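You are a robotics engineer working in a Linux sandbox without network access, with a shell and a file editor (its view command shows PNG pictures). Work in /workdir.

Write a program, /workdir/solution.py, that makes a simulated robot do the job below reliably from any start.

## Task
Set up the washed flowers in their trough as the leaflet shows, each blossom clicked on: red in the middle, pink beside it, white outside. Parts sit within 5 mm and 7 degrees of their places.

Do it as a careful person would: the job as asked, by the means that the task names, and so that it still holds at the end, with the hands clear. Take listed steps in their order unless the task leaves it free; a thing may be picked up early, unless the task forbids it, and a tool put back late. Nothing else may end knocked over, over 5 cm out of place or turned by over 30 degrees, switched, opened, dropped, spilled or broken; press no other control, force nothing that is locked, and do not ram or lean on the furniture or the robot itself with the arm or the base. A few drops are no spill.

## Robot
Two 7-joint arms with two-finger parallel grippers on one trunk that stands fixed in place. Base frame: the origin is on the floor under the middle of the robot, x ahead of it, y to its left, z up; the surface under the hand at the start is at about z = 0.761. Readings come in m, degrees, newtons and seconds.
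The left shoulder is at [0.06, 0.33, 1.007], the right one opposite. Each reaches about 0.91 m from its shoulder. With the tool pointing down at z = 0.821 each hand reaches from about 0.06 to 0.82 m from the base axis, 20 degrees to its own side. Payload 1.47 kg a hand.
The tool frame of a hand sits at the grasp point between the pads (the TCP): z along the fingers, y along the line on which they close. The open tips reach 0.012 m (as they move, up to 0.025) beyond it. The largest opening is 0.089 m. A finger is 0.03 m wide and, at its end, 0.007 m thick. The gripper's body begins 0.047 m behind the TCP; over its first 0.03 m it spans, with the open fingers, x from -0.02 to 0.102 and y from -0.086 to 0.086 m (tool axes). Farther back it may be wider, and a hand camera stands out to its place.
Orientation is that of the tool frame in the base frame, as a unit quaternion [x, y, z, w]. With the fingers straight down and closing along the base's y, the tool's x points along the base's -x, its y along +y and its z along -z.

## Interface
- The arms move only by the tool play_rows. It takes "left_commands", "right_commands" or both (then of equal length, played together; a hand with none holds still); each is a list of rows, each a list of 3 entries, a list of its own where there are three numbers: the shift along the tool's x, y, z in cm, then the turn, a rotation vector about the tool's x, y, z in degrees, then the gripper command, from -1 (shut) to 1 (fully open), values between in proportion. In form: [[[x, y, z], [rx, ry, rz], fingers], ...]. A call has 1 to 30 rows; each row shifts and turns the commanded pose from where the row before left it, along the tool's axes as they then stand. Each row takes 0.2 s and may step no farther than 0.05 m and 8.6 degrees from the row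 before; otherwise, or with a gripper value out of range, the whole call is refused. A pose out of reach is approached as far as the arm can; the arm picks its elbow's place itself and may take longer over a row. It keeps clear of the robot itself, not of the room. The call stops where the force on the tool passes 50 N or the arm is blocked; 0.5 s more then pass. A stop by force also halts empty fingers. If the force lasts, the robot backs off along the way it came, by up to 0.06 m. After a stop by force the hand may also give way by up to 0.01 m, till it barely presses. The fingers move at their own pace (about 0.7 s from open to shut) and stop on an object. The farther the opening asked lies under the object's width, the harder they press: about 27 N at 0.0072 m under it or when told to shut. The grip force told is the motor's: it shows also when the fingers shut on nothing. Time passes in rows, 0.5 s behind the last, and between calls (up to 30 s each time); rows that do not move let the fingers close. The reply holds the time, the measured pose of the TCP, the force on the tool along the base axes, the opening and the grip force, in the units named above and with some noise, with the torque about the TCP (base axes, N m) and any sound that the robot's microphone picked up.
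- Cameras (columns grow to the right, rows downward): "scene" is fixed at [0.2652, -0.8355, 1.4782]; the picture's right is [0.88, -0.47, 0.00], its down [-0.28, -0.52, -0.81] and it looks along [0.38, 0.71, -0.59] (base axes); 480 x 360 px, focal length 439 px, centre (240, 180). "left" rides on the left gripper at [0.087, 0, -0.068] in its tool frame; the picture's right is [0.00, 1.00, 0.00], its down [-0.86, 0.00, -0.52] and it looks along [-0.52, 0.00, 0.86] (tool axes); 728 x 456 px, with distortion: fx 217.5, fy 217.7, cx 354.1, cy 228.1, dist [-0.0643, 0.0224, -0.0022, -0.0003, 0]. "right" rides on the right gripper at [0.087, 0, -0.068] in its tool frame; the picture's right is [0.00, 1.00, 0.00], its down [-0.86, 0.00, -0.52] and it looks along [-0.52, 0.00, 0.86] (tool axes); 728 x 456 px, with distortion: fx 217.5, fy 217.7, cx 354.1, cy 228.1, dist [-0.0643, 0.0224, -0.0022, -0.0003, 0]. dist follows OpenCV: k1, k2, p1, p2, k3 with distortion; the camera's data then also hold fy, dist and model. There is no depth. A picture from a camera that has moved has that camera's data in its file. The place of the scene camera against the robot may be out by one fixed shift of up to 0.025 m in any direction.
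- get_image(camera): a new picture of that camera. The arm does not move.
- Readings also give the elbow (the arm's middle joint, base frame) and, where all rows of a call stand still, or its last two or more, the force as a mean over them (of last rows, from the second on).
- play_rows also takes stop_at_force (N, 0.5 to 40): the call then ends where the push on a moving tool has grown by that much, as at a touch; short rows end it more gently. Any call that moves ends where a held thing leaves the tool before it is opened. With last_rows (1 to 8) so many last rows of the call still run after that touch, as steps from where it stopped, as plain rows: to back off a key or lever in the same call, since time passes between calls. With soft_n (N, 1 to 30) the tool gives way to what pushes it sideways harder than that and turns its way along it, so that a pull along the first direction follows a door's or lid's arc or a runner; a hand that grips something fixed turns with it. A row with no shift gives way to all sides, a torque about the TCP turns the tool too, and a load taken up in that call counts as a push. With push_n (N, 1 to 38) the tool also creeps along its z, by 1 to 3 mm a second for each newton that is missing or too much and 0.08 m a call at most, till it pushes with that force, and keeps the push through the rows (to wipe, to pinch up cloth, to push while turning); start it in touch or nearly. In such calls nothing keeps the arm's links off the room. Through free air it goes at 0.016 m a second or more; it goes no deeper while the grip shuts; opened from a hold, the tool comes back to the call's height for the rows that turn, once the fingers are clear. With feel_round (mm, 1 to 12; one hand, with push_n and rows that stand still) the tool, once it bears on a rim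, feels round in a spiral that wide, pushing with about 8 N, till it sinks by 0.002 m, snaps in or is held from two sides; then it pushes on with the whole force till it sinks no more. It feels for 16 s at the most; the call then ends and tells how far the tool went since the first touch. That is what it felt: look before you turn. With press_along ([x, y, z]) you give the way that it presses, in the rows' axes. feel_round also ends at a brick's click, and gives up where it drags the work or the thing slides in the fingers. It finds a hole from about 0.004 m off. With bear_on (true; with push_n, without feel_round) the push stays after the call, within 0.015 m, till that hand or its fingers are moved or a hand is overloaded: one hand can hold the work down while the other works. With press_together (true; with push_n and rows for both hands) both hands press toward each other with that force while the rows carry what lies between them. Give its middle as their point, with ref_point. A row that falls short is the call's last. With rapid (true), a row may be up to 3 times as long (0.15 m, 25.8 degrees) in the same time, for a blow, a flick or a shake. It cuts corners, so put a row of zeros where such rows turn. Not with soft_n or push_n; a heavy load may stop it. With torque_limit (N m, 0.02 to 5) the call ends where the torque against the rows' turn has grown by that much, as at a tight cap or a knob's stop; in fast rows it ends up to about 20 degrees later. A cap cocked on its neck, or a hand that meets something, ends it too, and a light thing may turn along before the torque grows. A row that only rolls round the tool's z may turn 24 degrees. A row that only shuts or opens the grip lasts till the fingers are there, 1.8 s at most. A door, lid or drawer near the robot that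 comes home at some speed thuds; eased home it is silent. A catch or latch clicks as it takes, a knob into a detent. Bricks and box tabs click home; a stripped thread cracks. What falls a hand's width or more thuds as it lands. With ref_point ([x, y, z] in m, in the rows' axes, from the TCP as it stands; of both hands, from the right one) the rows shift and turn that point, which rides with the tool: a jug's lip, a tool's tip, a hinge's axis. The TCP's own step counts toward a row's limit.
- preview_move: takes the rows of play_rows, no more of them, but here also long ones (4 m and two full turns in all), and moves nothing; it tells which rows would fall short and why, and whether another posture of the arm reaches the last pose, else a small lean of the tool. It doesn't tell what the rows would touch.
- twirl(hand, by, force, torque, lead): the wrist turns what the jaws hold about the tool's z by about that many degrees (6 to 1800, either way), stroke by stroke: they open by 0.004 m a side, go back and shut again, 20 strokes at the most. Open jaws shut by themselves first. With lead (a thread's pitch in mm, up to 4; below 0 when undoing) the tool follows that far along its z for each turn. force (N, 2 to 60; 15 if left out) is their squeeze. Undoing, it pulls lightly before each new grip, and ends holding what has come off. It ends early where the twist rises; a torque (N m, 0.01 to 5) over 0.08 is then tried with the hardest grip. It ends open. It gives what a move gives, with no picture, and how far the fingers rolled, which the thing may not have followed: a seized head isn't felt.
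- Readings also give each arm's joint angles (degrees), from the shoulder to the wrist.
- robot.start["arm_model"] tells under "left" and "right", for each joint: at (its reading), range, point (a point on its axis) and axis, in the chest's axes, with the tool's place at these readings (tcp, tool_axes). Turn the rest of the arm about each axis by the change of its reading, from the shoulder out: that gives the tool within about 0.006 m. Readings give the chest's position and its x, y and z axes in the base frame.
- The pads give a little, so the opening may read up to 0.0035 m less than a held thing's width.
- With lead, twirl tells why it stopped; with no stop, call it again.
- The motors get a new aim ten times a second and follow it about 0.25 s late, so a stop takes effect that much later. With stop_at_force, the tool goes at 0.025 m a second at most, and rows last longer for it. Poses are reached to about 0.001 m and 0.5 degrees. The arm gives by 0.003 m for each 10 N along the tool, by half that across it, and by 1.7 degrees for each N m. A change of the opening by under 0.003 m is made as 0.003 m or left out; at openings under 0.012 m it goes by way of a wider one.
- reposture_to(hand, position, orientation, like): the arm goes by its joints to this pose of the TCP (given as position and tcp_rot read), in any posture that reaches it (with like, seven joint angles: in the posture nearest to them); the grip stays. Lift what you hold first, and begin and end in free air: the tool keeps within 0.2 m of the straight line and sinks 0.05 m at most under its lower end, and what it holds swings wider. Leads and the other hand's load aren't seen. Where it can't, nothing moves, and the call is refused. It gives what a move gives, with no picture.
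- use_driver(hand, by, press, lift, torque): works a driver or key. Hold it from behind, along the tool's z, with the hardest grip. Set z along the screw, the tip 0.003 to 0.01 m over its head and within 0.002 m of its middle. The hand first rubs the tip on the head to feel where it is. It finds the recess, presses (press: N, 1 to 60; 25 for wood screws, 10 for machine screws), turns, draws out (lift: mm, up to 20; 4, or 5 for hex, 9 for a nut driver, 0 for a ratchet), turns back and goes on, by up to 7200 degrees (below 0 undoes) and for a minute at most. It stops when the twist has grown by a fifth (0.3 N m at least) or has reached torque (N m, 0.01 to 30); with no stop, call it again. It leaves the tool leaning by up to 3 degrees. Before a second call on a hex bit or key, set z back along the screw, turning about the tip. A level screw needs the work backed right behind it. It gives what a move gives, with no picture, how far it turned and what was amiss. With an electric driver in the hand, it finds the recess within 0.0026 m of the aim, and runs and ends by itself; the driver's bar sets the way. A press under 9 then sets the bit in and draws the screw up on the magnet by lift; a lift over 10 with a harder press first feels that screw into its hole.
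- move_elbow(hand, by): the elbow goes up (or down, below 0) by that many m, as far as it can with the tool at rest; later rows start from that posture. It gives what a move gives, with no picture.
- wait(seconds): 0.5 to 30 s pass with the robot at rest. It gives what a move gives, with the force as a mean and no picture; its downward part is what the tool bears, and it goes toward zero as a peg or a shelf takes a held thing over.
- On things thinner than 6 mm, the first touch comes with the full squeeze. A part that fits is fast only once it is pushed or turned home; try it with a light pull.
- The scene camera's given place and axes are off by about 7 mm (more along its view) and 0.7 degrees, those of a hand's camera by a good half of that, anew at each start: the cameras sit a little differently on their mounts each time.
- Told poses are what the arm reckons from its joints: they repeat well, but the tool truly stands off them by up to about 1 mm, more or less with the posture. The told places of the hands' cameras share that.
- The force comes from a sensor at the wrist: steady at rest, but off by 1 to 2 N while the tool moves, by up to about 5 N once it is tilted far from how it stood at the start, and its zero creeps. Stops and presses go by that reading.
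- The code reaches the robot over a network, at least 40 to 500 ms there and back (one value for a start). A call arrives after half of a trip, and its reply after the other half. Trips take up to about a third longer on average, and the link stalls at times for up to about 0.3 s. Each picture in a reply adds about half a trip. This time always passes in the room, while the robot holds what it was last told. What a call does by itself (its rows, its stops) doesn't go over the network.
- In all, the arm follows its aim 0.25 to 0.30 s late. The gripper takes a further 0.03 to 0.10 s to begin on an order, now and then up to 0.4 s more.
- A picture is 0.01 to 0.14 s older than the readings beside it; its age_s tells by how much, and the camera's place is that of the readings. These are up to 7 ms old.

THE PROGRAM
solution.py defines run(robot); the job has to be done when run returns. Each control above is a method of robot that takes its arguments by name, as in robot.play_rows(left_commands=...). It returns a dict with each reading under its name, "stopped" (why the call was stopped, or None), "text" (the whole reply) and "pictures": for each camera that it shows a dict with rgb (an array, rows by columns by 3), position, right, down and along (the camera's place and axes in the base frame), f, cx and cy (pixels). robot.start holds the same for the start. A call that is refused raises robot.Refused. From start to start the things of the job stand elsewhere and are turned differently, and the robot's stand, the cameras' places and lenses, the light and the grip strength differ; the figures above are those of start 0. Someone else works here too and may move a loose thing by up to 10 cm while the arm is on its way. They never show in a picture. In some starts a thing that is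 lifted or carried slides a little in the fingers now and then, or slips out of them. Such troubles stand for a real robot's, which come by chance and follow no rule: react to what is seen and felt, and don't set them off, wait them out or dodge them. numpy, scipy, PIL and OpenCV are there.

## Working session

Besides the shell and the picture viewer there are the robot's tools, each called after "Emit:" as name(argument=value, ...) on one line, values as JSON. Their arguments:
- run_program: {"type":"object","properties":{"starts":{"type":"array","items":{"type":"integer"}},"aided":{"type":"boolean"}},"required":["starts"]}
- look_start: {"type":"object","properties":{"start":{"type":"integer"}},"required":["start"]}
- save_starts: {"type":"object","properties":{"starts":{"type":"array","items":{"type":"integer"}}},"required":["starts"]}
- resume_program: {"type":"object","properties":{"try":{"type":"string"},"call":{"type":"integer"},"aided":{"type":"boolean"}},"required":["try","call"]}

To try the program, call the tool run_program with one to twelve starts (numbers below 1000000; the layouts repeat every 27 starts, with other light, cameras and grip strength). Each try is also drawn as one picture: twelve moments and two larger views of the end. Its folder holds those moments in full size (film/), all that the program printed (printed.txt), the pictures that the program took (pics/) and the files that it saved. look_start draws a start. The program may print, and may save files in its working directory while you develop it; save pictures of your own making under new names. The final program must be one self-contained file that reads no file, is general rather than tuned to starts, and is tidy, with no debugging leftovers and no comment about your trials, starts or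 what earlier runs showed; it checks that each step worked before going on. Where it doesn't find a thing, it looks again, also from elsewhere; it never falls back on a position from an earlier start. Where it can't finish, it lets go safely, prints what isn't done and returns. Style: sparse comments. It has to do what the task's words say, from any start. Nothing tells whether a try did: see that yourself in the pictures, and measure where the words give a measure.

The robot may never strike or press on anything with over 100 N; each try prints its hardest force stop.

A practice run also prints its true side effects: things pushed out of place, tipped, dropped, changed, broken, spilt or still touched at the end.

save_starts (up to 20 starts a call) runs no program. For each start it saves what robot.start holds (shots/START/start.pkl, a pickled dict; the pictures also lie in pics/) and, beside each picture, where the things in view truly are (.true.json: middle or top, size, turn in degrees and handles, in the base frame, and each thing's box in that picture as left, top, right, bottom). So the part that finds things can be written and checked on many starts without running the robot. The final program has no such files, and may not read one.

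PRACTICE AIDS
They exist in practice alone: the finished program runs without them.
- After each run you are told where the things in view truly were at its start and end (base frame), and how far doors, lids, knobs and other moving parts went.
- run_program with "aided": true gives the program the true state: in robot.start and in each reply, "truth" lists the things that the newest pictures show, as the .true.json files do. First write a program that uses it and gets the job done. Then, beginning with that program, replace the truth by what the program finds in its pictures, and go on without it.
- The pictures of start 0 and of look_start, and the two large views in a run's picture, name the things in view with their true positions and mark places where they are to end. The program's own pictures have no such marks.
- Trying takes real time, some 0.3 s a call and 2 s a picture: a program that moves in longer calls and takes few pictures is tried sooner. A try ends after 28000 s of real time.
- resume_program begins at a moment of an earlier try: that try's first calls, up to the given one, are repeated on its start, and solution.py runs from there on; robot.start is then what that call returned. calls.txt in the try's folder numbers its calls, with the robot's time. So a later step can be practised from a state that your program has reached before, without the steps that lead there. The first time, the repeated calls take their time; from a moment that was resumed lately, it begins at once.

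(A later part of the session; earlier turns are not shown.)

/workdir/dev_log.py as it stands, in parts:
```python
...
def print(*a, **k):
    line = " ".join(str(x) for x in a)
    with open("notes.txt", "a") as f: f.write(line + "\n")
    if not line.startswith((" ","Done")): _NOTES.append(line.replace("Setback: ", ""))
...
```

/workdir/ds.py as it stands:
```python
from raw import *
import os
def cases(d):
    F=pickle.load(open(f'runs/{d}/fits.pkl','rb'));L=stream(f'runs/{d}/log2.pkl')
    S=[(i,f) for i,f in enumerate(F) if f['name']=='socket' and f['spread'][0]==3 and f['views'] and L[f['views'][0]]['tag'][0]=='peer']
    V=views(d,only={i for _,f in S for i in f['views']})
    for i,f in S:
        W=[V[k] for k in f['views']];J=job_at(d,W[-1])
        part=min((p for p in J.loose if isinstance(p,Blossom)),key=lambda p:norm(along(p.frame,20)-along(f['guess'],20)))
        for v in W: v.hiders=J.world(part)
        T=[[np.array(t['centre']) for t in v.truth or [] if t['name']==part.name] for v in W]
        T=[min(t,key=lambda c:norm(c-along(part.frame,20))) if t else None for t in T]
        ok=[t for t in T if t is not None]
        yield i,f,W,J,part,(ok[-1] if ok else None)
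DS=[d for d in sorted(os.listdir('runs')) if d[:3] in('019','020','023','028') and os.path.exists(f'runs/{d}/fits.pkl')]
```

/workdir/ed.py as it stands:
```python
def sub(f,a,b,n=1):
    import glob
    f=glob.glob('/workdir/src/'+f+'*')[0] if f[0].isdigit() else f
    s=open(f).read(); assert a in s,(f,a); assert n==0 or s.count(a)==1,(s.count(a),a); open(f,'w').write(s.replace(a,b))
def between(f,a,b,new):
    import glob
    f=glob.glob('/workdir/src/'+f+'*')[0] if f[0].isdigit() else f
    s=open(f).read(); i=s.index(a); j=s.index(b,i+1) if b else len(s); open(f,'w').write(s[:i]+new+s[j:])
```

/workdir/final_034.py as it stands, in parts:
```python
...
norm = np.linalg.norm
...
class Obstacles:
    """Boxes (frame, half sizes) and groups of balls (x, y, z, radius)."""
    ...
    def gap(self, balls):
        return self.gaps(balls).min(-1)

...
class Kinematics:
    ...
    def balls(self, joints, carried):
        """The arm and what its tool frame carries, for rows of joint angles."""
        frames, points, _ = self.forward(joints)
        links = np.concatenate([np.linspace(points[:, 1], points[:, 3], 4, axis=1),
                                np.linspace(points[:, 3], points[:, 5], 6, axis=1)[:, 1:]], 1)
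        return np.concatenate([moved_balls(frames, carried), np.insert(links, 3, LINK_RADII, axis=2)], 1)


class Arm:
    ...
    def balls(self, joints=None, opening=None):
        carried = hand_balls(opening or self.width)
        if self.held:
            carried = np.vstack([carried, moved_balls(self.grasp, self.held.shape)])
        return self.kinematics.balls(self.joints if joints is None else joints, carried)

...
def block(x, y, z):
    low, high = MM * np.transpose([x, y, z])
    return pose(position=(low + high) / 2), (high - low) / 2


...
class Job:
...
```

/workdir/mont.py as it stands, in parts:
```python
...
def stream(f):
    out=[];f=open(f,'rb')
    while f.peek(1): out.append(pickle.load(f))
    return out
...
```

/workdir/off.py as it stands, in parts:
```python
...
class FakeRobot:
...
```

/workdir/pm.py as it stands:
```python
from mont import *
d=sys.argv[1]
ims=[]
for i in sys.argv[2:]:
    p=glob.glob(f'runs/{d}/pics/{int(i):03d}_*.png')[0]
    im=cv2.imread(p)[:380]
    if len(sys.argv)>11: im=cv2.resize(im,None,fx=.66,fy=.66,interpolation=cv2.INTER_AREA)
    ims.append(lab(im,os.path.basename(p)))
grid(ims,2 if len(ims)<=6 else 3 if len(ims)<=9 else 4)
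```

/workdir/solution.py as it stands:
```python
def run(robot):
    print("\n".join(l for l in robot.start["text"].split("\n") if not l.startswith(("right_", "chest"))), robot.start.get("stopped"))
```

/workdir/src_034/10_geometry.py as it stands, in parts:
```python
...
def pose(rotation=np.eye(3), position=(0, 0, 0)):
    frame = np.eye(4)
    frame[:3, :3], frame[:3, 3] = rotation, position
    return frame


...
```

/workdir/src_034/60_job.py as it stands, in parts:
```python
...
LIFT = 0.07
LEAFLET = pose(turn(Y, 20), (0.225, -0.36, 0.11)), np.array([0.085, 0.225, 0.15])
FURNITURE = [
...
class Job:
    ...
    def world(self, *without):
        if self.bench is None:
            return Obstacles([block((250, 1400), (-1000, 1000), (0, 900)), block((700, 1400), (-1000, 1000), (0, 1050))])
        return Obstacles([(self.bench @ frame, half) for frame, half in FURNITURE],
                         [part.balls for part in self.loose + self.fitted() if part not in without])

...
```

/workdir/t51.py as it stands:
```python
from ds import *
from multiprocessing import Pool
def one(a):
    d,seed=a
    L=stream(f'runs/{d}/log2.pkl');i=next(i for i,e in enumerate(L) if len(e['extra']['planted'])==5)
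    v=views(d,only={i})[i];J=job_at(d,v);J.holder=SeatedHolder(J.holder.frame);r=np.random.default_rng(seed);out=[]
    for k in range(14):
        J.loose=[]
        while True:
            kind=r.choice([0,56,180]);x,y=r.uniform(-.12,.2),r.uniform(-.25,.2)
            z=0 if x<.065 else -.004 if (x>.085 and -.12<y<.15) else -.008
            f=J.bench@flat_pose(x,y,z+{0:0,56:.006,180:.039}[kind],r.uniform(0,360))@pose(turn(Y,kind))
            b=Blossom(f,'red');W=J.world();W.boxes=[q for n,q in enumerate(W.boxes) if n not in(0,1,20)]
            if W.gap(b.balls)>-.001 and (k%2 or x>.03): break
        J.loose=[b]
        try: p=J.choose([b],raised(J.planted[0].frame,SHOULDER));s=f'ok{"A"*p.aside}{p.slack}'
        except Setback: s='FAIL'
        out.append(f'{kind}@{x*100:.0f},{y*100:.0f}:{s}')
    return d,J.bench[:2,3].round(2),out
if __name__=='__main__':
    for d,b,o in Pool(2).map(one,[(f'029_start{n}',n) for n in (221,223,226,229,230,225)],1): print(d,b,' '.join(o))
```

```bash
cd /workdir && cp final_034.py solution.py && cat > t54.py <<'EOF'
from off import *
J=Job(FakeRobot(0))
for q,w in (([42.2,13.7,15.1,140.4,22.8,46.6,88.0],.03),([50.9,29.3,.8,132.5,65.1,73.6,-31.7],.018)):
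    B=J.left.balls(np.array(q),w)[0];r=norm(B[:,:2],axis=1)-B[:,3];i=np.argsort(r)[:3];print(r[i]*1e3,B[i]*1e3)
Q={'left':[],'right':[]}
for p in sorted(glob.glob('runs/02[39]_*/calls.pkl')):
    for c in stream(p):
        for s in Q: Q[s].append(c['state']['readings'][s+'_joint angles'])
for a in J.arms:
    q=np.unique(np.round(Q[a.side]),axis=0);B=a.balls(q,.02)
    for box in (block((-100,80),(-80,80),(0,1050)),block((-100,90),(-90,90),(0,1050))):
        g=Obstacles([box]).gap(B);print(a.side,len(q),np.sort(g)[:6]*1e3,(g<.018).sum())
EOF
python t54.py
```

```text
[156.43 158.6  158.91] [[158.93  17.8  748.51   3.5 ]
 [161.15  17.49 752.98   3.5 ]
 [164.04  21.27 759.65   6.5 ]]
[90.14 93.48 93.87] [[ 85.04 -39.19 763.63   3.5 ]
 [ 89.38 -37.64 765.57   3.5 ]
 [ 87.61 -42.49 760.54   3.5 ]]
left 4141 [-48.34 -39.72 -16.14 -11.76  -2.5    5.33] 11
left 4141 [-58.34 -49.72 -21.76 -19.78 -15.34  -6.48] 17
right 3076 [-87.66 -46.31 -23.09  -7.11   1.71   2.06] 6
right 3076 [-97.66 -56.31 -29.89 -15.99  -7.51  -7.42] 8
```

```bash
cd /workdir && cat >> t54.py <<'EOF'
A=np.vstack([a.balls(np.unique(np.round(Q[a.side]),axis=0),.02) for a in J.arms])
for z in np.arange(.65,1.3,.05):
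    m=(np.abs(A[...,1])<.1)&(np.abs(A[...,2]-z)<.025);x=np.sort(np.where(m,A[...,0]-A[...,3],9).min(1));print(round(z,2),(x[[0,2,10,40]]*1e3).round(),end=' | ')
print()
for q,w in (([42.2,13.7,15.1,140.4,22.8,46.6,88.0],.03),([50.9,29.3,.8,132.5,65.1,73.6,-31.7],.018)):
    B=J.left.balls(np.array(q),w)[0];print((B[[-18,-16,-12,-5,-3,-1]]*1e3).round().astype(int).tolist())
EOF
python t54.py | tail -3; python pm.py 034_start250 55 57 28 30
```

```text
0.65 [9000. 9000. 9000. 9000.] | 0.7 [ 364. 9000. 9000. 9000.] | 0.75 [157. 231. 357. 486.] | 0.8 [155. 169. 254. 360.] | 0.85 [ 78. 139. 199. 308.] | 0.9 [ 32. 103. 193. 250.] | 0.95 [ 20.  43. 164. 219.] | 1.0 [ -8.  40. 118. 182.] | 1.05 [-11.  34. 102. 159.] | 1.1 [-13.  20.  76. 119.] | 1.15 [  3.  16.  59. 103.] | 1.2 [  8.  10.  88. 138.] | 1.25 [148. 177. 243. 277.] | 
[[255, 5, 892, 46], [300, -1, 981, 46], [285, 76, 803, 19], [160, 201, 1225, 72], [203, 123, 1116, 72], [246, 46, 1008, 72]]
[[240, -3, 831, 46], [327, 28, 870, 46], [224, -90, 754, 19], [201, 154, 1177, 72], [245, 97, 1056, 72], [290, 40, 936, 72]]Traceback (most recent call last):
  File "/workdir/pm.py", line 5, in <module>
    p=glob.glob(f'runs/{d}/pics/{int(i):03d}_*.png')[0]
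      ~~~~~~~~~~~~~~~~~~~~~~~~~~~~~~~~~~~~~~~~~~~~~~^^^
IndexError: list index out of range
```

```bash
cd /workdir && python pm.py 030_start236 57 60
```

```text
(no output)
```

View /workdir/v/a.png

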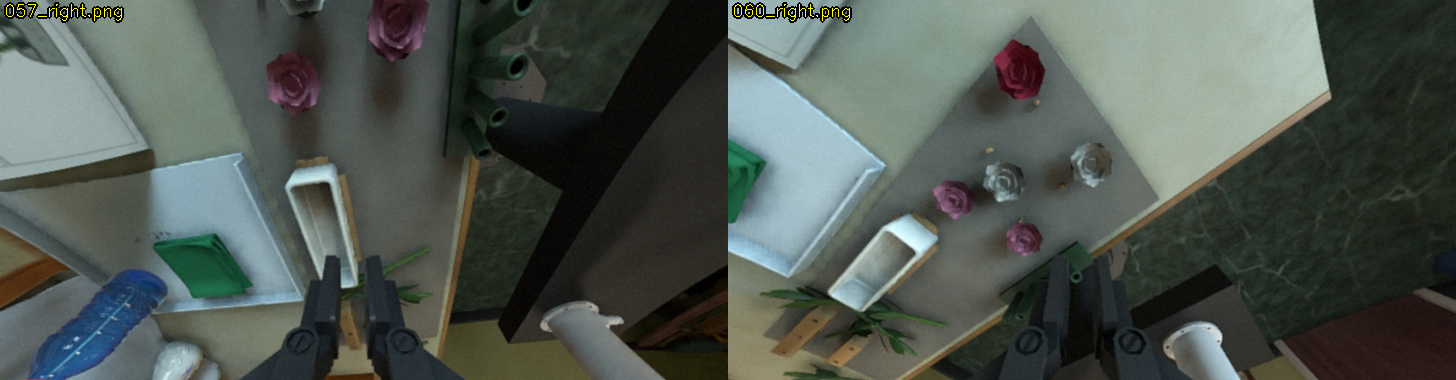

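```bash
cd /workdir && python - <<'EOF'
from ed import *
sub('60','LEAFLET = pose(','TRUNK = block((-60, 170), (-460, 460), (0, 750))  # in the base frame\nLEAFLET = pose(')
sub('60','for frame, half in FURNITURE],\n','for frame, half in FURNITURE] + [TRUNK],\n')
EOF
cat > t55.py <<'EOF'
from off import *
J=Job(FakeRobot(0));T=Obstacles([TRUNK])
print([T.gap(J.left.balls(np.array(q),w))*1e3 for q,w in (([42.2,13.7,15.1,140.4,22.8,46.6,88.0],.03),([50.9,29.3,.8,132.5,65.1,73.6,-31.7],.018))])
for a in J.arms:
    Q=[c['state']['readings'][a.side+'_joint angles'] for p in sorted(glob.glob('runs/02[39]_*/calls.pkl')) for c in stream(p)]
    print(np.sort(T.gap(a.balls(np.unique(np.round(Q),axis=0),.02)))[:5]*1e3)
EOF
python t55.py; timeout 200 python t51.py | grep -o "ok\|FAIL" | sort | uniq -c; cat src/*.py > solution.py; python lint.py | grep -v "undefined top"; cp solution.py final_042.py; rm -rf src_042; cp -r src src_042
```

```text
[array([-7.5]), array([-5.34])]
[-4.38 46.65 54.37 55.37 61.85]
[30.03 64.84 66.61 68.44 70.32]
      7 FAIL
     77 ok
unused []
long [] 1953
[]
```

Emit:
run_program(starts=[254,255,256,257,258,259,260,261,262,263,264,265], aided=false)

```text
start 254: the program ran to its end; ended at 952 s after 414 calls; force stops 0; side effects: none; picture: runs/042_start254/film.png
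truly, at the start (base frame, m): stem holder middle [0.601, -0.017, 0.802], turned 133.0 degrees; leafy stem middle [0.757, 0.373, 0.771], turned 32.0 degrees; leafy stem middle [0.652, 0.192, 0.776], turned -179.0 degrees; leafy stem middle [0.501, 0.332, 0.774], turned 160.0 degrees; leafy stem middle [0.556, 0.418, 0.774], turned 6.0 degrees; leafy stem middle [0.593, 0.273, 0.776], turned 5.0 degrees; white blossom middle [0.734, -0.186, 0.783], turned -84.0 degrees; pink blossom middle [0.55, -0.169, 0.783], turned 111.0 degrees; red blossom middle [0.746, -0.29, 0.783], turned 111.0 degrees; pink blossom middle [0.726, -0.106, 0.783], turned -84.0 degrees; white blossom middle [0.6, -0.284, 0.783], turned -44.0 degrees; flower board middle [0.645, 0.056, 0.775], turned -84.0 degrees
truly, at the end (base frame, m): stem holder middle [0.703, 0.062, 0.808], turned 96.0 degrees; leafy stem middle [0.712, -0.024, 0.861], turned 31.0 degrees; leafy stem middle [0.699, 0.106, 0.875], turned 108.0 degrees; leafy stem middle [0.708, 0.018, 0.875], turned 42.0 degrees; leafy stem middle [0.703, 0.062, 0.886], turned 80.0 degrees; leafy stem middle [0.695, 0.147, 0.861], turned 114.0 degrees; white blossom middle [0.716, -0.06, 0.943], turned -49.0 degrees; pink blossom middle [0.698, 0.126, 0.962], turned 131.0 degrees; red blossom middle [0.703, 0.062, 0.975], turned 85.0 degrees; pink blossom middle [0.71, -0.002, 0.962], turned -97.0 degrees; white blossom middle [0.692, 0.184, 0.943], turned 64.0 degrees
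Done: holder in the trough.
Done: middle stem.
Done: inner left stem.
Done: inner right stem.
Done: outer left stem.
Done: outer right stem.
Done: middle red blossom.
Done: inner left pink blossom.
Done: inner right pink blossom.
Done: outer left white blossom.
Done: outer right white blossom.
Done: middle flower upright.
The flowers are set up.

start 255: the program ran to its end; ended at 1035 s after 473 calls; force stops 0; side effects: none; picture: runs/042_start255/film.png
truly, at the start (base frame, m): stem holder middle [0.458, -0.078, 0.806], turned 92.0 degrees; leafy stem middle [0.607, 0.174, 0.785], turned 118.0 degrees; leafy stem middle [0.635, 0.177, 0.781], turned 97.0 degrees; leafy stem middle [0.57, 0.461, 0.773], turned 77.0 degrees; leafy stem middle [0.619, 0.245, 0.781], turned -26.0 degrees; leafy stem middle [0.539, 0.312, 0.781], turned 142.0 degrees; white blossom middle [0.61, -0.223, 0.787], turned -96.0 degrees; pink blossom middle [0.42, -0.225, 0.787], turned 125.0 degrees; red blossom middle [0.573, -0.34, 0.787], turned -99.0 degrees; pink blossom middle [0.595, -0.16, 0.787], turned 79.0 degrees; white blossom middle [0.534, -0.255, 0.787], turned -178.0 degrees; flower board middle [0.574, 0.033, 0.779], turned -96.0 degrees; flower leaflet middle [0.807, -0.365, 0.893], turned -97.0 degrees; flower trough middle [0.634, 0.026, 0.791], turned -96.0 degrees
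truly, at the end (base frame, m): stem holder middle [0.634, 0.027, 0.812], turned 83.0 degrees; leafy stem middle [0.645, 0.113, 0.865], turned -15.0 degrees; leafy stem middle [0.628, -0.017, 0.879], turned 89.0 degrees; leafy stem middle [0.634, 0.028, 0.89], turned -134.0 degrees; leafy stem middle [0.624, -0.058, 0.866], turned 62.0 degrees; leafy stem middle [0.639, 0.071, 0.879], turned 106.0 degrees; white blossom middle [0.62, -0.094, 0.947], turned -104.0 degrees; pink blossom middle [0.642, 0.091, 0.966], turned 149.0 degrees; red blossom middle [0.634, 0.028, 0.979], turned -106.0 degrees; pink blossom middle [0.626, -0.037, 0.966], turned 72.0 degrees; white blossom middle [0.65, 0.149, 0.947], turned -173.0 degrees; flower leaflet middle [0.807, -0.365, 0.893], turned -97.0 degrees
Done: holder in the trough.
Done: middle stem.
Done: inner left stem.
Done: inner right stem.
Setback: the stem is not where it was seen.
Done: outer left stem.
Done: outer right stem.
Done: middle red blossom.
Done: inner left pink blossom.
Done: inner right pink blossom.
Done: outer left white blossom.
Done: outer right white blossom.
Done: middle flower upright.
The flowers are set up.

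start 256: the program ran to its end; ended at 980 s after 409 calls; force stops 0; side effects: none; picture: runs/042_start256/film.png
truly, at the start (base frame, m): stem holder middle [0.472, 0.041, 0.81], turned 123.0 degrees; leafy stem middle [0.433, 0.474, 0.784], turned 128.0 degrees; leafy stem middle [0.506, 0.474, 0.785], turned -64.0 degrees; leafy stem middle [0.449, 0.434, 0.785], turned 157.0 degrees; leafy stem middle [0.427, 0.353, 0.785], turned 20.0 degrees; leafy stem middle [0.429, 0.208, 0.785], turned -144.0 degrees; white blossom middle [0.601, -0.116, 0.791], turned -85.0 degrees; pink blossom middle [0.453, -0.084, 0.791], turned 178.0 degrees; red blossom middle [0.637, -0.228, 0.791], turned -13.0 degrees; pink blossom middle [0.633, -0.045, 0.791], turned 22.0 degrees; white blossom middle [0.529, -0.188, 0.791], turned -152.0 degrees; flower board middle [0.517, 0.128, 0.783], turned -85.0 degrees; flower trough middle [0.577, 0.133, 0.795], turned -85.0 degrees; microfibre cloth middle [0.805, 0.2, 0.779], its own corners [[0.744, 0.259, 0.772], [0.742, 0.249, 0.778], [0.734, 0.246, 0.784], [0.749, 0.259, 0.789]], 28% lying open
truly, at the end (base frame, m): stem holder middle [0.576, 0.134, 0.816], turned 95.0 degrees; leafy stem middle [0.572, 0.178, 0.883], turned 78.0 degrees; leafy stem middle [0.583, 0.048, 0.87], turned 76.0 degrees; leafy stem middle [0.58, 0.09, 0.883], turned -32.0 degrees; leafy stem middle [0.569, 0.22, 0.87], turned 123.0 degrees; leafy stem middle [0.576, 0.134, 0.894], turned 131.0 degrees; white blossom middle [0.587, 0.012, 0.951], turned -84.0 degrees; pink blossom middle [0.57, 0.198, 0.97], turned -117.0 degrees; red blossom middle [0.576, 0.134, 0.983], turned 22.0 degrees; pink blossom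 middle [0.582, 0.07, 0.97], turned 102.0 degrees; white blossom middle [0.566, 0.256, 0.951], turned -69.0 degrees; flower board middle [0.517, 0.128, 0.783], turned -85.0 degrees; flower trough middle [0.577, 0.133, 0.795], turned -85.0 degrees
Done: holder in the trough.
Done: middle stem.
Done: inner left stem.
Done: inner right stem.
Done: outer left stem.
Done: outer right stem.
Done: middle red blossom.
Done: inner left pink blossom.
Done: inner right pink blossom.
Done: outer left white blossom.
Done: outer right white blossom.
Done: middle flower upright.
The flowers are set up.

start 257: the program ran to its end; ended at 1027 s after 486 calls; force stops 0; side effects: none; picture: runs/042_start257/film.png
truly, at the start (base frame, m): stem holder middle [0.54, 0.068, 0.8], turned -91.0 degrees; leafy stem middle [0.539, 0.317, 0.774], turned -53.0 degrees; leafy stem middle [0.526, 0.238, 0.772], turned -93.0 degrees; leafy stem middle [0.65, 0.185, 0.786], turned -48.0 degrees; leafy stem middle [0.615, 0.466, 0.77], turned -94.0 degrees; leafy stem middle [0.61, 0.257, 0.774], turned 61.0 degrees; white blossom middle [0.746, -0.167, 0.781], turned 12.0 degrees; pink blossom middle [0.609, -0.14, 0.781], turned -88.0 degrees; red blossom middle [0.665, -0.302, 0.781], turned -113.0 degrees; pink blossom middle [0.675, -0.071, 0.781], turned -63.0 degrees; white blossom middle [0.634, -0.219, 0.781], turned -118.0 degrees; flower board middle [0.626, 0.071, 0.773], turned -88.0 degrees; flower trough middle [0.686, 0.073, 0.784], turned -88.0 degrees
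truly, at the end (base frame, m): stem holder middle [0.685, 0.075, 0.806], turned -88.0 degrees; leafy stem middle [0.684, 0.119, 0.873], turned 63.0 degrees; leafy stem middle [0.689, -0.011, 0.859], turned 26.0 degrees; leafy stem middle [0.682, 0.161, 0.859], turned -164.0 degrees; leafy stem middle [0.685, 0.075, 0.884], turned 151.0 degrees; leafy stem middle [0.686, 0.031, 0.873], turned 85.0 degrees; white blossom middle [0.691, -0.047, 0.941], turned 28.0 degrees; pink blossom middle [0.684, 0.14, 0.96], turned -71.0 degrees; red blossom middle [0.685, 0.075, 0.973], turned -51.0 degrees; pink blossom middle [0.687, 0.01, 0.96], turned -68.0 degrees; white blossom middle [0.682, 0.197, 0.94], turned -120.0 degrees
Done: holder in the trough.
Setback: the stem does not stand in its tube.
Done: middle stem.
Done: inner left stem.
Done: inner right stem.
Done: outer left stem.
Done: outer right stem.
Done: middle red blossom.
Done: inner left pink blossom.
Done: inner right pink blossom.
Done: outer left white blossom.
Done: outer right white blossom.
Done: middle flower upright.
The flowers are set up.

start 258: the program ran to its end; ended at 998 s after 442 calls; force stops 0; side effects: none; picture: runs/042_start258/film.png
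truly, at the start (base frame, m): stem holder middle [0.602, -0.111, 0.8], turned -93.0 degrees; leafy stem middle [0.817, 0.235, 0.769], turned 39.0 degrees; leafy stem middle [0.574, 0.072, 0.775], turned -55.0 degrees; leafy stem middle [0.813, 0.109, 0.767], turned -155.0 degrees; leafy stem middle [0.628, 0.132, 0.791], turned 49.0 degrees; leafy stem middle [0.588, 0.173, 0.774], turned 123.0 degrees; white blossom middle [0.704, -0.367, 0.781], turned -93.0 degrees; pink blossom middle [0.532, -0.3, 0.781], turned -154.0 degrees; red blossom middle [0.718, -0.476, 0.781], turned -146.0 degrees; pink blossom middle [0.683, -0.251, 0.781], turned 159.0 degrees; white blossom middle [0.543, -0.379, 0.781], turned -25.0 degrees; tall wardrobe door middle [0.762, 0.738, 1.015], turned to 0.0 degrees (shut 0.0, open 100.0)
truly, at the end (base frame, m): stem holder middle [0.711, -0.118, 0.806], turned -93.0 degrees; leafy stem middle [0.715, -0.032, 0.86], turned 48.0 degrees; leafy stem middle [0.711, -0.119, 0.884], turned 26.0 degrees; leafy stem middle [0.707, -0.204, 0.86], turned -170.0 degrees; leafy stem middle [0.713, -0.074, 0.874], turned -35.0 degrees; leafy stem middle [0.709, -0.163, 0.874], turned 71.0 degrees; white blossom middle [0.707, -0.24, 0.941], turned -128.0 degrees; pink blossom middle [0.714, -0.054, 0.96], turned 103.0 degrees; red blossom middle [0.711, -0.119, 0.974], turned -104.0 degrees; pink blossom middle [0.709, -0.183, 0.96], turned 37.0 degrees; white blossom middle [0.717, 0.004, 0.941], turned 73.0 degrees
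truly, parts that move: tall wardrobe door turns from 0 (shut) to 100 (open) degrees: 0 at the start, 0 to 0 on the way, 0 at the end
Done: holder in the trough.
Done: middle stem.
Done: inner left stem.
Done: inner right stem.
Done: outer left stem.
Done: outer right stem.
Done: middle red blossom.
Done: inner left pink blossom.
Done: inner right pink blossom.
Done: outer left white blossom.
Done: outer right white blossom.
Done: middle flower upright.
The flowers are set up.

start 259: the program ran to its end; ended at 907 s after 402 calls; force stops 0; side effects: none; picture: runs/042_start259/film.png
truly, at the start (base frame, m): stem holder middle [0.577, -0.044, 0.814], turned 52.0 degrees; leafy stem middle [0.73, 0.064, 0.786], turned -78.0 degrees; leafy stem middle [0.536, 0.17, 0.789], turned 158.0 degrees; leafy stem middle [0.551, 0.07, 0.788], turned -84.0 degrees; leafy stem middle [0.587, 0.211, 0.789], turned 137.0 degrees; leafy stem middle [0.677, 0.115, 0.807], turned -77.0 degrees; white blossom middle [0.69, -0.353, 0.795], turned -90.0 degrees; pink blossom middle [0.611, -0.357, 0.795], turned 97.0 degrees; red blossom middle [0.657, -0.458, 0.795], turned -104.0 degrees; pink blossom middle [0.634, -0.292, 0.795], turned 92.0 degrees; white blossom middle [0.517, -0.392, 0.795], turned -35.0 degrees; tall wardrobe door middle [0.699, 0.753, 1.029], turned to 0.0 degrees (shut 0.0, open 100.0); flower board middle [0.627, -0.103, 0.787], turned -90.0 degrees; flower trough middle [0.687, -0.103, 0.799], turned -90.0 degrees
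truly, at the end (base frame, m): stem holder middle [0.686, -0.104, 0.82], turned -90.0 degrees; leafy stem middle [0.686, -0.19, 0.874], turned 0.0 degrees; leafy stem middle [0.685, -0.148, 0.887], turned 61.0 degrees; leafy stem middle [0.685, -0.104, 0.898], turned 25.0 degrees; leafy stem middle [0.686, -0.059, 0.887], turned -165.0 degrees; leafy stem middle [0.686, -0.018, 0.874], turned 145.0 degrees; white blossom middle [0.686, -0.226, 0.955], turned -74.0 degrees; pink blossom middle [0.687, -0.039, 0.974], turned 111.0 degrees; red blossom middle [0.685, -0.104, 0.987], turned -135.0 degrees; pink blossom middle [0.685, -0.168, 0.974], turned 90.0 degrees; white blossom middle [0.686, 0.018, 0.955], turned -96.0 degrees
truly, parts that move: tall wardrobe door turns from 0 (shut) to 100 (open) degrees: 0 at the start, 0 to 0 on the way, 0 at the end
Done: holder in the trough.
Done: middle stem.
Done: inner left stem.
Done: inner right stem.
Done: outer left stem.
Done: outer right stem.
Done: middle red blossom.
Done: inner left pink blossom.
Done: inner right pink blossom.
Done: outer left white blossom.
Done: outer right white blossom.
Done: middle flower upright.
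The flowers are set up.

start 260: the program ran to its end; ended at 1027 s after 429 calls; force stops 0; side effects: none; picture: runs/042_start260/film.png
truly, at the start (base frame, m): stem holder middle [0.447, -0.032, 0.802], turned -90.0 degrees; leafy stem middle [0.408, 0.294, 0.777], turned -159.0 degrees; leafy stem middle [0.427, 0.174, 0.777], turned -103.0 degrees; leafy stem middle [0.383, 0.011, 0.777], turned -6.0 degrees; leafy stem middle [0.474, 0.108, 0.777], turned 128.0 degrees; leafy stem middle [0.483, 0.165, 0.779], turned 112.0 degrees; white blossom middle [0.562, -0.282, 0.783], turned -90.0 degrees; pink blossom middle [0.446, -0.263, 0.783], turned 66.0 degrees; red blossom middle [0.515, -0.421, 0.775], turned -137.0 degrees; pink blossom middle [0.562, -0.202, 0.783], turned -90.0 degrees; white blossom middle [0.479, -0.344, 0.783], turned -59.0 degrees; flower board middle [0.497, -0.032, 0.775], turned -90.0 degrees; flower trough middle [0.557, -0.032, 0.787], turned -90.0 degrees; flower leaflet middle [0.746, -0.385, 0.889], turned -89.0 degrees; microfibre cloth middle [0.789, 0.017, 0.771], its own corners [[0.733, 0.081, 0.764], [0.731, 0.071, 0.77], [0.723, 0.069, 0.776], [0.738, 0.081, 0.781]], 28% lying open
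truly, at the end (base frame, m): stem holder middle [0.556, -0.033, 0.808], turned 90.0 degrees; leafy stem middle [0.556, -0.077, 0.875], turned 97.0 degrees; leafy stem middle [0.556, -0.118, 0.862], turned 20.0 degrees; leafy stem middle [0.555, 0.012, 0.875], turned 96.0 degrees; leafy stem middle [0.556, -0.033, 0.886], turned 33.0 degrees; leafy stem middle [0.556, 0.053, 0.862], turned -67.0 degrees; white blossom middle [0.556, 0.09, 0.943], turned -2.0 degrees; pink blossom middle [0.557, -0.097, 0.962], turned 66.0 degrees; red blossom middle [0.556, -0.033, 0.975], turned -63.0 degrees; pink blossom middle [0.555, 0.032, 0.962], turned -70.0 degrees; white blossom middle [0.557, -0.154, 0.943], turned -12.0 degrees; flower leaflet middle [0.746, -0.385, 0.889], turned -89.0 degrees; tall wardrobe door middle [0.562, 0.824, 1.017], turned to 0.0 degrees (shut 0.0, open 100.0)
truly, parts that move: tall wardrobe door turns from 0 (shut) to 100 (open) degrees: 0 at the start, 0 to 0 on the way, 0 at the end
Done: holder in the trough.
Done: middle stem.
Done: inner left stem.
Done: inner right stem.
Done: outer left stem.
Done: outer right stem.
Done: middle red blossom.
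Done: inner left pink blossom.
Done: inner right pink blossom.
Done: outer left white blossom.
Done: outer right white blossom.
Done: middle flower upright.
The flowers are set up.

start 261: the program ran to its end; ended at 1114 s after 456 calls; force stops 0; side effects: none; picture: runs/042_start261/film.png
truly, at the start (base frame, m): stem holder middle [0.633, 0.005, 0.797], turned -89.0 degrees; leafy stem middle [0.556, 0.119, 0.771], turned -18.0 degrees; leafy stem middle [0.657, 0.14, 0.774], turned -177.0 degrees; leafy stem middle [0.614, 0.364, 0.768], turned -162.0 degrees; leafy stem middle [0.529, -0.016, 0.766], turned -64.0 degrees; leafy stem middle [0.59, 0.19, 0.771], turned 22.0 degrees; white blossom middle [0.727, -0.256, 0.778], turned 172.0 degrees; pink blossom middle [0.568, -0.254, 0.778], turned -148.0 degrees; red blossom middle [0.788, -0.335, 0.778], turned 72.0 degrees; pink blossom middle [0.726, -0.149, 0.778], turned -27.0 degrees; white blossom middle [0.649, -0.333, 0.778], turned -148.0 degrees; flower board middle [0.645, -0.001, 0.77], turned -84.0 degrees; flower trough middle [0.704, 0.006, 0.781], turned -84.0 degrees
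truly, at the end (base frame, m): stem holder middle [0.705, 0.005, 0.803], turned -84.0 degrees; leafy stem middle [0.7, 0.049, 0.87], turned 111.0 degrees; leafy stem middle [0.705, 0.005, 0.881], turned 23.0 degrees; leafy stem middle [0.695, 0.09, 0.856], turned 104.0 degrees; leafy stem middle [0.715, -0.08, 0.856], turned 20.0 degrees; leafy stem middle [0.71, -0.039, 0.87], turned 80.0 degrees; white blossom middle [0.721, -0.116, 0.938], turned -138.0 degrees; pink blossom middle [0.713, -0.059, 0.957], turned 84.0 degrees; red blossom middle [0.705, 0.005, 0.97], turned 96.0 degrees; pink blossom middle [0.699, 0.069, 0.957], turned -18.0 degrees; white blossom middle [0.691, 0.126, 0.937], turned -35.0 degrees
Done: holder in the trough.
Done: middle stem.
Done: inner left stem.
Done: inner right stem.
Done: outer left stem.
Done: outer right stem.
Done: middle red blossom.
Setback: the right arm fell short.
Done: inner left pink blossom.
Done: inner right pink blossom.
Done: outer left white blossom.
Done: outer right white blossom.
Done: middle flower upright.
The flowers are set up.

start 262: the program ran to its end; ended at 944 s after 407 calls; force stops 0; side effects: none; picture: runs/042_start262/film.png
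truly, at the start (base frame, m): stem holder middle [0.518, 0.086, 0.802], turned -54.0 degrees; leafy stem middle [0.527, 0.217, 0.777], turned -146.0 degrees; leafy stem middle [0.54, 0.368, 0.774], turned -33.0 degrees; leafy stem middle [0.692, 0.177, 0.774], turned 59.0 degrees; leafy stem middle [0.612, 0.118, 0.777], turned 139.0 degrees; leafy stem middle [0.74, 0.181, 0.774], turned 155.0 degrees; white blossom middle [0.757, -0.265, 0.783], turned -115.0 degrees; pink blossom middle [0.563, -0.211, 0.783], turned -65.0 degrees; red blossom middle [0.699, -0.365, 0.783], turned 14.0 degrees; pink blossom middle [0.685, -0.178, 0.783], turned -143.0 degrees; white blossom middle [0.623, -0.295, 0.783], turned -83.0 degrees; flower board middle [0.614, -0.004, 0.775], turned -83.0 degrees; flower trough middle [0.674, 0.002, 0.787], turned -83.0 degrees
truly, at the end (base frame, m): stem holder middle [0.674, 0.003, 0.808], turned -83.0 degrees; leafy stem middle [0.669, 0.047, 0.876], turned 90.0 degrees; leafy stem middle [0.675, 0.003, 0.886], turned 5.0 degrees; leafy stem middle [0.663, 0.088, 0.862], turned -123.0 degrees; leafy stem middle [0.685, -0.082, 0.862], turned -172.0 degrees; leafy stem middle [0.68, -0.041, 0.876], turned -121.0 degrees; white blossom middle [0.689, -0.118, 0.943], turned -139.0 degrees; pink blossom middle [0.683, -0.061, 0.963], turned -73.0 degrees; red blossom middle [0.675, 0.003, 0.976], turned -38.0 degrees; pink blossom middle [0.667, 0.067, 0.963], turned -120.0 degrees; white blossom middle [0.658, 0.124, 0.943], turned -61.0 degrees
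Done: holder in the trough.
Done: middle stem.
Done: inner left stem.
Done: inner right stem.
Done: outer left stem.
Done: outer right stem.
Done: middle red blossom.
Done: inner left pink blossom.
Done: inner right pink blossom.
Done: outer left white blossom.
Done: outer right white blossom.
Done: middle flower upright.
The flowers are set up.

start 263: the program ran to its end; ended at 1182 s after 522 calls; force stops 0; side effects: none; picture: runs/042_start263/film.png
truly, at the start (base frame, m): stem holder middle [0.408, -0.216, 0.802], turned 90.0 degrees; leafy stem middle [0.543, 0.168, 0.777], turned 166.0 degrees; leafy stem middle [0.485, 0.382, 0.769], turned -72.0 degrees; leafy stem middle [0.608, 0.127, 0.776], turned 121.0 degrees; leafy stem middle [0.508, 0.049, 0.777], turned 113.0 degrees; leafy stem middle [0.505, 0.118, 0.777], turned -91.0 degrees; white blossom middle [0.556, -0.292, 0.783], turned -91.0 degrees; pink blossom middle [0.485, -0.255, 0.783], turned 166.0 degrees; red blossom middle [0.623, -0.384, 0.783], turned 177.0 degrees; pink blossom middle [0.58, -0.226, 0.783], turned 165.0 degrees; white blossom middle [0.508, -0.385, 0.783], turned 180.0 degrees; flower board middle [0.524, -0.048, 0.775], turned -89.0 degrees; flower trough middle [0.584, -0.046, 0.787], turned -89.0 degrees
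truly, at the end (base frame, m): stem holder middle [0.585, -0.048, 0.808], turned 91.0 degrees; leafy stem middle [0.586, -0.092, 0.876], turned -105.0 degrees; leafy stem middle [0.584, -0.003, 0.876], turned -73.0 degrees; leafy stem middle [0.587, -0.134, 0.862], turned 73.0 degrees; leafy stem middle [0.585, -0.048, 0.886], turned 91.0 degrees; leafy stem middle [0.583, 0.038, 0.862], turned 42.0 degrees; white blossom middle [0.582, 0.075, 0.943], turned -151.0 degrees; pink blossom middle [0.587, -0.112, 0.963], turned -142.0 degrees; red blossom middle [0.585, -0.048, 0.976], turned -92.0 degrees; pink blossom middle [0.584, 0.017, 0.963], turned -164.0 degrees; white blossom middle [0.589, -0.17, 0.943], turned -179.0 degrees; tall wardrobe door middle [0.57, 0.81, 1.017], turned to 0.0 degrees (shut 0.0, open 100.0)
truly, parts that move: tall wardrobe door turns from 0 (shut) to 100 (open) degrees: 0 at the start, 0 to 0 on the way, 0 at the end
Done: holder in the trough.
Done: middle stem.
Done: inner left stem.
Done: inner right stem.
Done: outer left stem.
Done: outer right stem.
Done: middle red blossom.
Setback: the pink blossom is no longer under the hand.
Done: inner left pink blossom.
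Done: inner right pink blossom.
Done: outer left white blossom.
Done: outer right white blossom.
Done: middle flower upright.
The flowers are set up.

start 264: the program ran to its end; ended at 904 s after 384 calls; force stops 0; side effects: none; picture: runs/042_start264/film.png
truly, at the start (base frame, m): stem holder middle [0.443, 0.205, 0.799], turned 78.0 degrees; leafy stem middle [0.686, 0.333, 0.769], turned 157.0 degrees; leafy stem middle [0.548, 0.146, 0.774], turned 137.0 degrees; leafy stem middle [0.452, -0.085, 0.774], turned -156.0 degrees; leafy stem middle [0.546, 0.434, 0.766], turned -92.0 degrees; leafy stem middle [0.507, 0.09, 0.774], turned -2.0 degrees; white blossom middle [0.558, -0.198, 0.78], turned -144.0 degrees; pink blossom middle [0.483, -0.207, 0.78], turned -95.0 degrees; red blossom middle [0.594, -0.349, 0.78], turned 70.0 degrees; pink blossom middle [0.634, -0.179, 0.78], turned -78.0 degrees; white blossom middle [0.461, -0.326, 0.78], turned -174.0 degrees; flower trough middle [0.586, -0.005, 0.783], turned -95.0 degrees; flower board middle [0.526, 0.0, 0.772], turned -95.0 degrees
truly, at the end (base frame, m): stem holder middle [0.585, -0.005, 0.805], turned 85.0 degrees; leafy stem middle [0.578, -0.091, 0.858], turned 68.0 degrees; leafy stem middle [0.589, 0.039, 0.872], turned -143.0 degrees; leafy stem middle [0.585, -0.005, 0.883], turned 88.0 degrees; leafy stem middle [0.593, 0.081, 0.858], turned -53.0 degrees; leafy stem middle [0.581, -0.049, 0.872], turned 76.0 degrees; white blossom middle [0.575, -0.127, 0.94], turned -166.0 degrees; pink blossom middle [0.591, 0.059, 0.959], turned -158.0 degrees; red blossom middle [0.585, -0.005, 0.972], turned 109.0 degrees; pink blossom middle [0.58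, -0.069, 0.959], turned -53.0 degrees; white blossom middle [0.597, 0.117, 0.94], turned 124.0 degrees
Done: holder in the trough.
Done: middle stem.
Done: inner left stem.
Done: inner right stem.
Done: outer left stem.
Done: outer right stem.
Done: middle red blossom.
Done: inner left pink blossom.
Done: inner right pink blossom.
Done: outer left white blossom.
Done: outer right white blossom.
Done: middle flower upright.
The flowers are set up.

start 265: the program ran to its end; ended at 1130 s after 471 calls; force stops 0; side effects: none; picture: runs/042_start265/film.png
truly, at the start (base frame, m): stem holder middle [0.496, -0.05, 0.804], turned 103.0 degrees; leafy stem middle [0.551, 0.169, 0.778], turned -67.0 degrees; leafy stem middle [0.46, 0.152, 0.774], turned 124.0 degrees; leafy stem middle [0.656, 0.146, 0.777], turned -58.0 degrees; leafy stem middle [0.562, 0.098, 0.778], turned -39.0 degrees; leafy stem middle [0.466, 0.292, 0.776], turned 57.0 degrees; white blossom middle [0.668, -0.264, 0.785], turned -86.0 degrees; pink blossom middle [0.601, -0.235, 0.785], turned -16.0 degrees; red blossom middle [0.701, -0.37, 0.785], turned 149.0 degrees; pink blossom middle [0.662, -0.185, 0.785], turned -86.0 degrees; white blossom middle [0.506, -0.298, 0.785], turned -118.0 degrees; flower board middle [0.585, -0.02, 0.777], turned -86.0 degrees; flower trough middle [0.645, -0.015, 0.788], turned -86.0 degrees
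truly, at the end (base frame, m): stem holder middle [0.643, -0.015, 0.81], turned 94.0 degrees; leafy stem middle [0.646, -0.059, 0.877], turned 64.0 degrees; leafy stem middle [0.644, -0.015, 0.888], turned 79.0 degrees; leafy stem middle [0.65, -0.101, 0.863], turned -55.0 degrees; leafy stem middle [0.637, 0.071, 0.863], turned 102.0 degrees; leafy stem middle [0.64, 0.029, 0.877], turned 41.0 degrees; white blossom middle [0.653, -0.137, 0.945], turned -32.0 degrees; pink blossom middle [0.64, 0.05, 0.964], turned 18.0 degrees; red blossom middle [0.644, -0.015, 0.977], turned 169.0 degrees; pink blossom middle [0.648, -0.079, 0.964], turned -99.0 degrees; white blossom middle [0.633, 0.107, 0.945], turned 171.0 degrees
Done: holder in the trough.
Done: middle stem.
Done: inner left stem.
Done: inner right stem.
Done: outer left stem.
Done: outer right stem.
Done: middle red blossom.
Done: inner left pink blossom.
Done: inner right pink blossom.
Done: outer left white blossom.
Done: outer right white blossom.
Done: middle flower upright.
The flowers are set up.
```

```bash
cd /workdir && cmp solution.py final_042.py && echo same && python -c "import ast;ast.parse(open('solution.py').read());print('ok')" && wc -l solution.py && grep -nE "open\(|pickle|truth|imwrite|\.save\(" solution.py | head
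```

```text
same
ok
1952 solution.py
```

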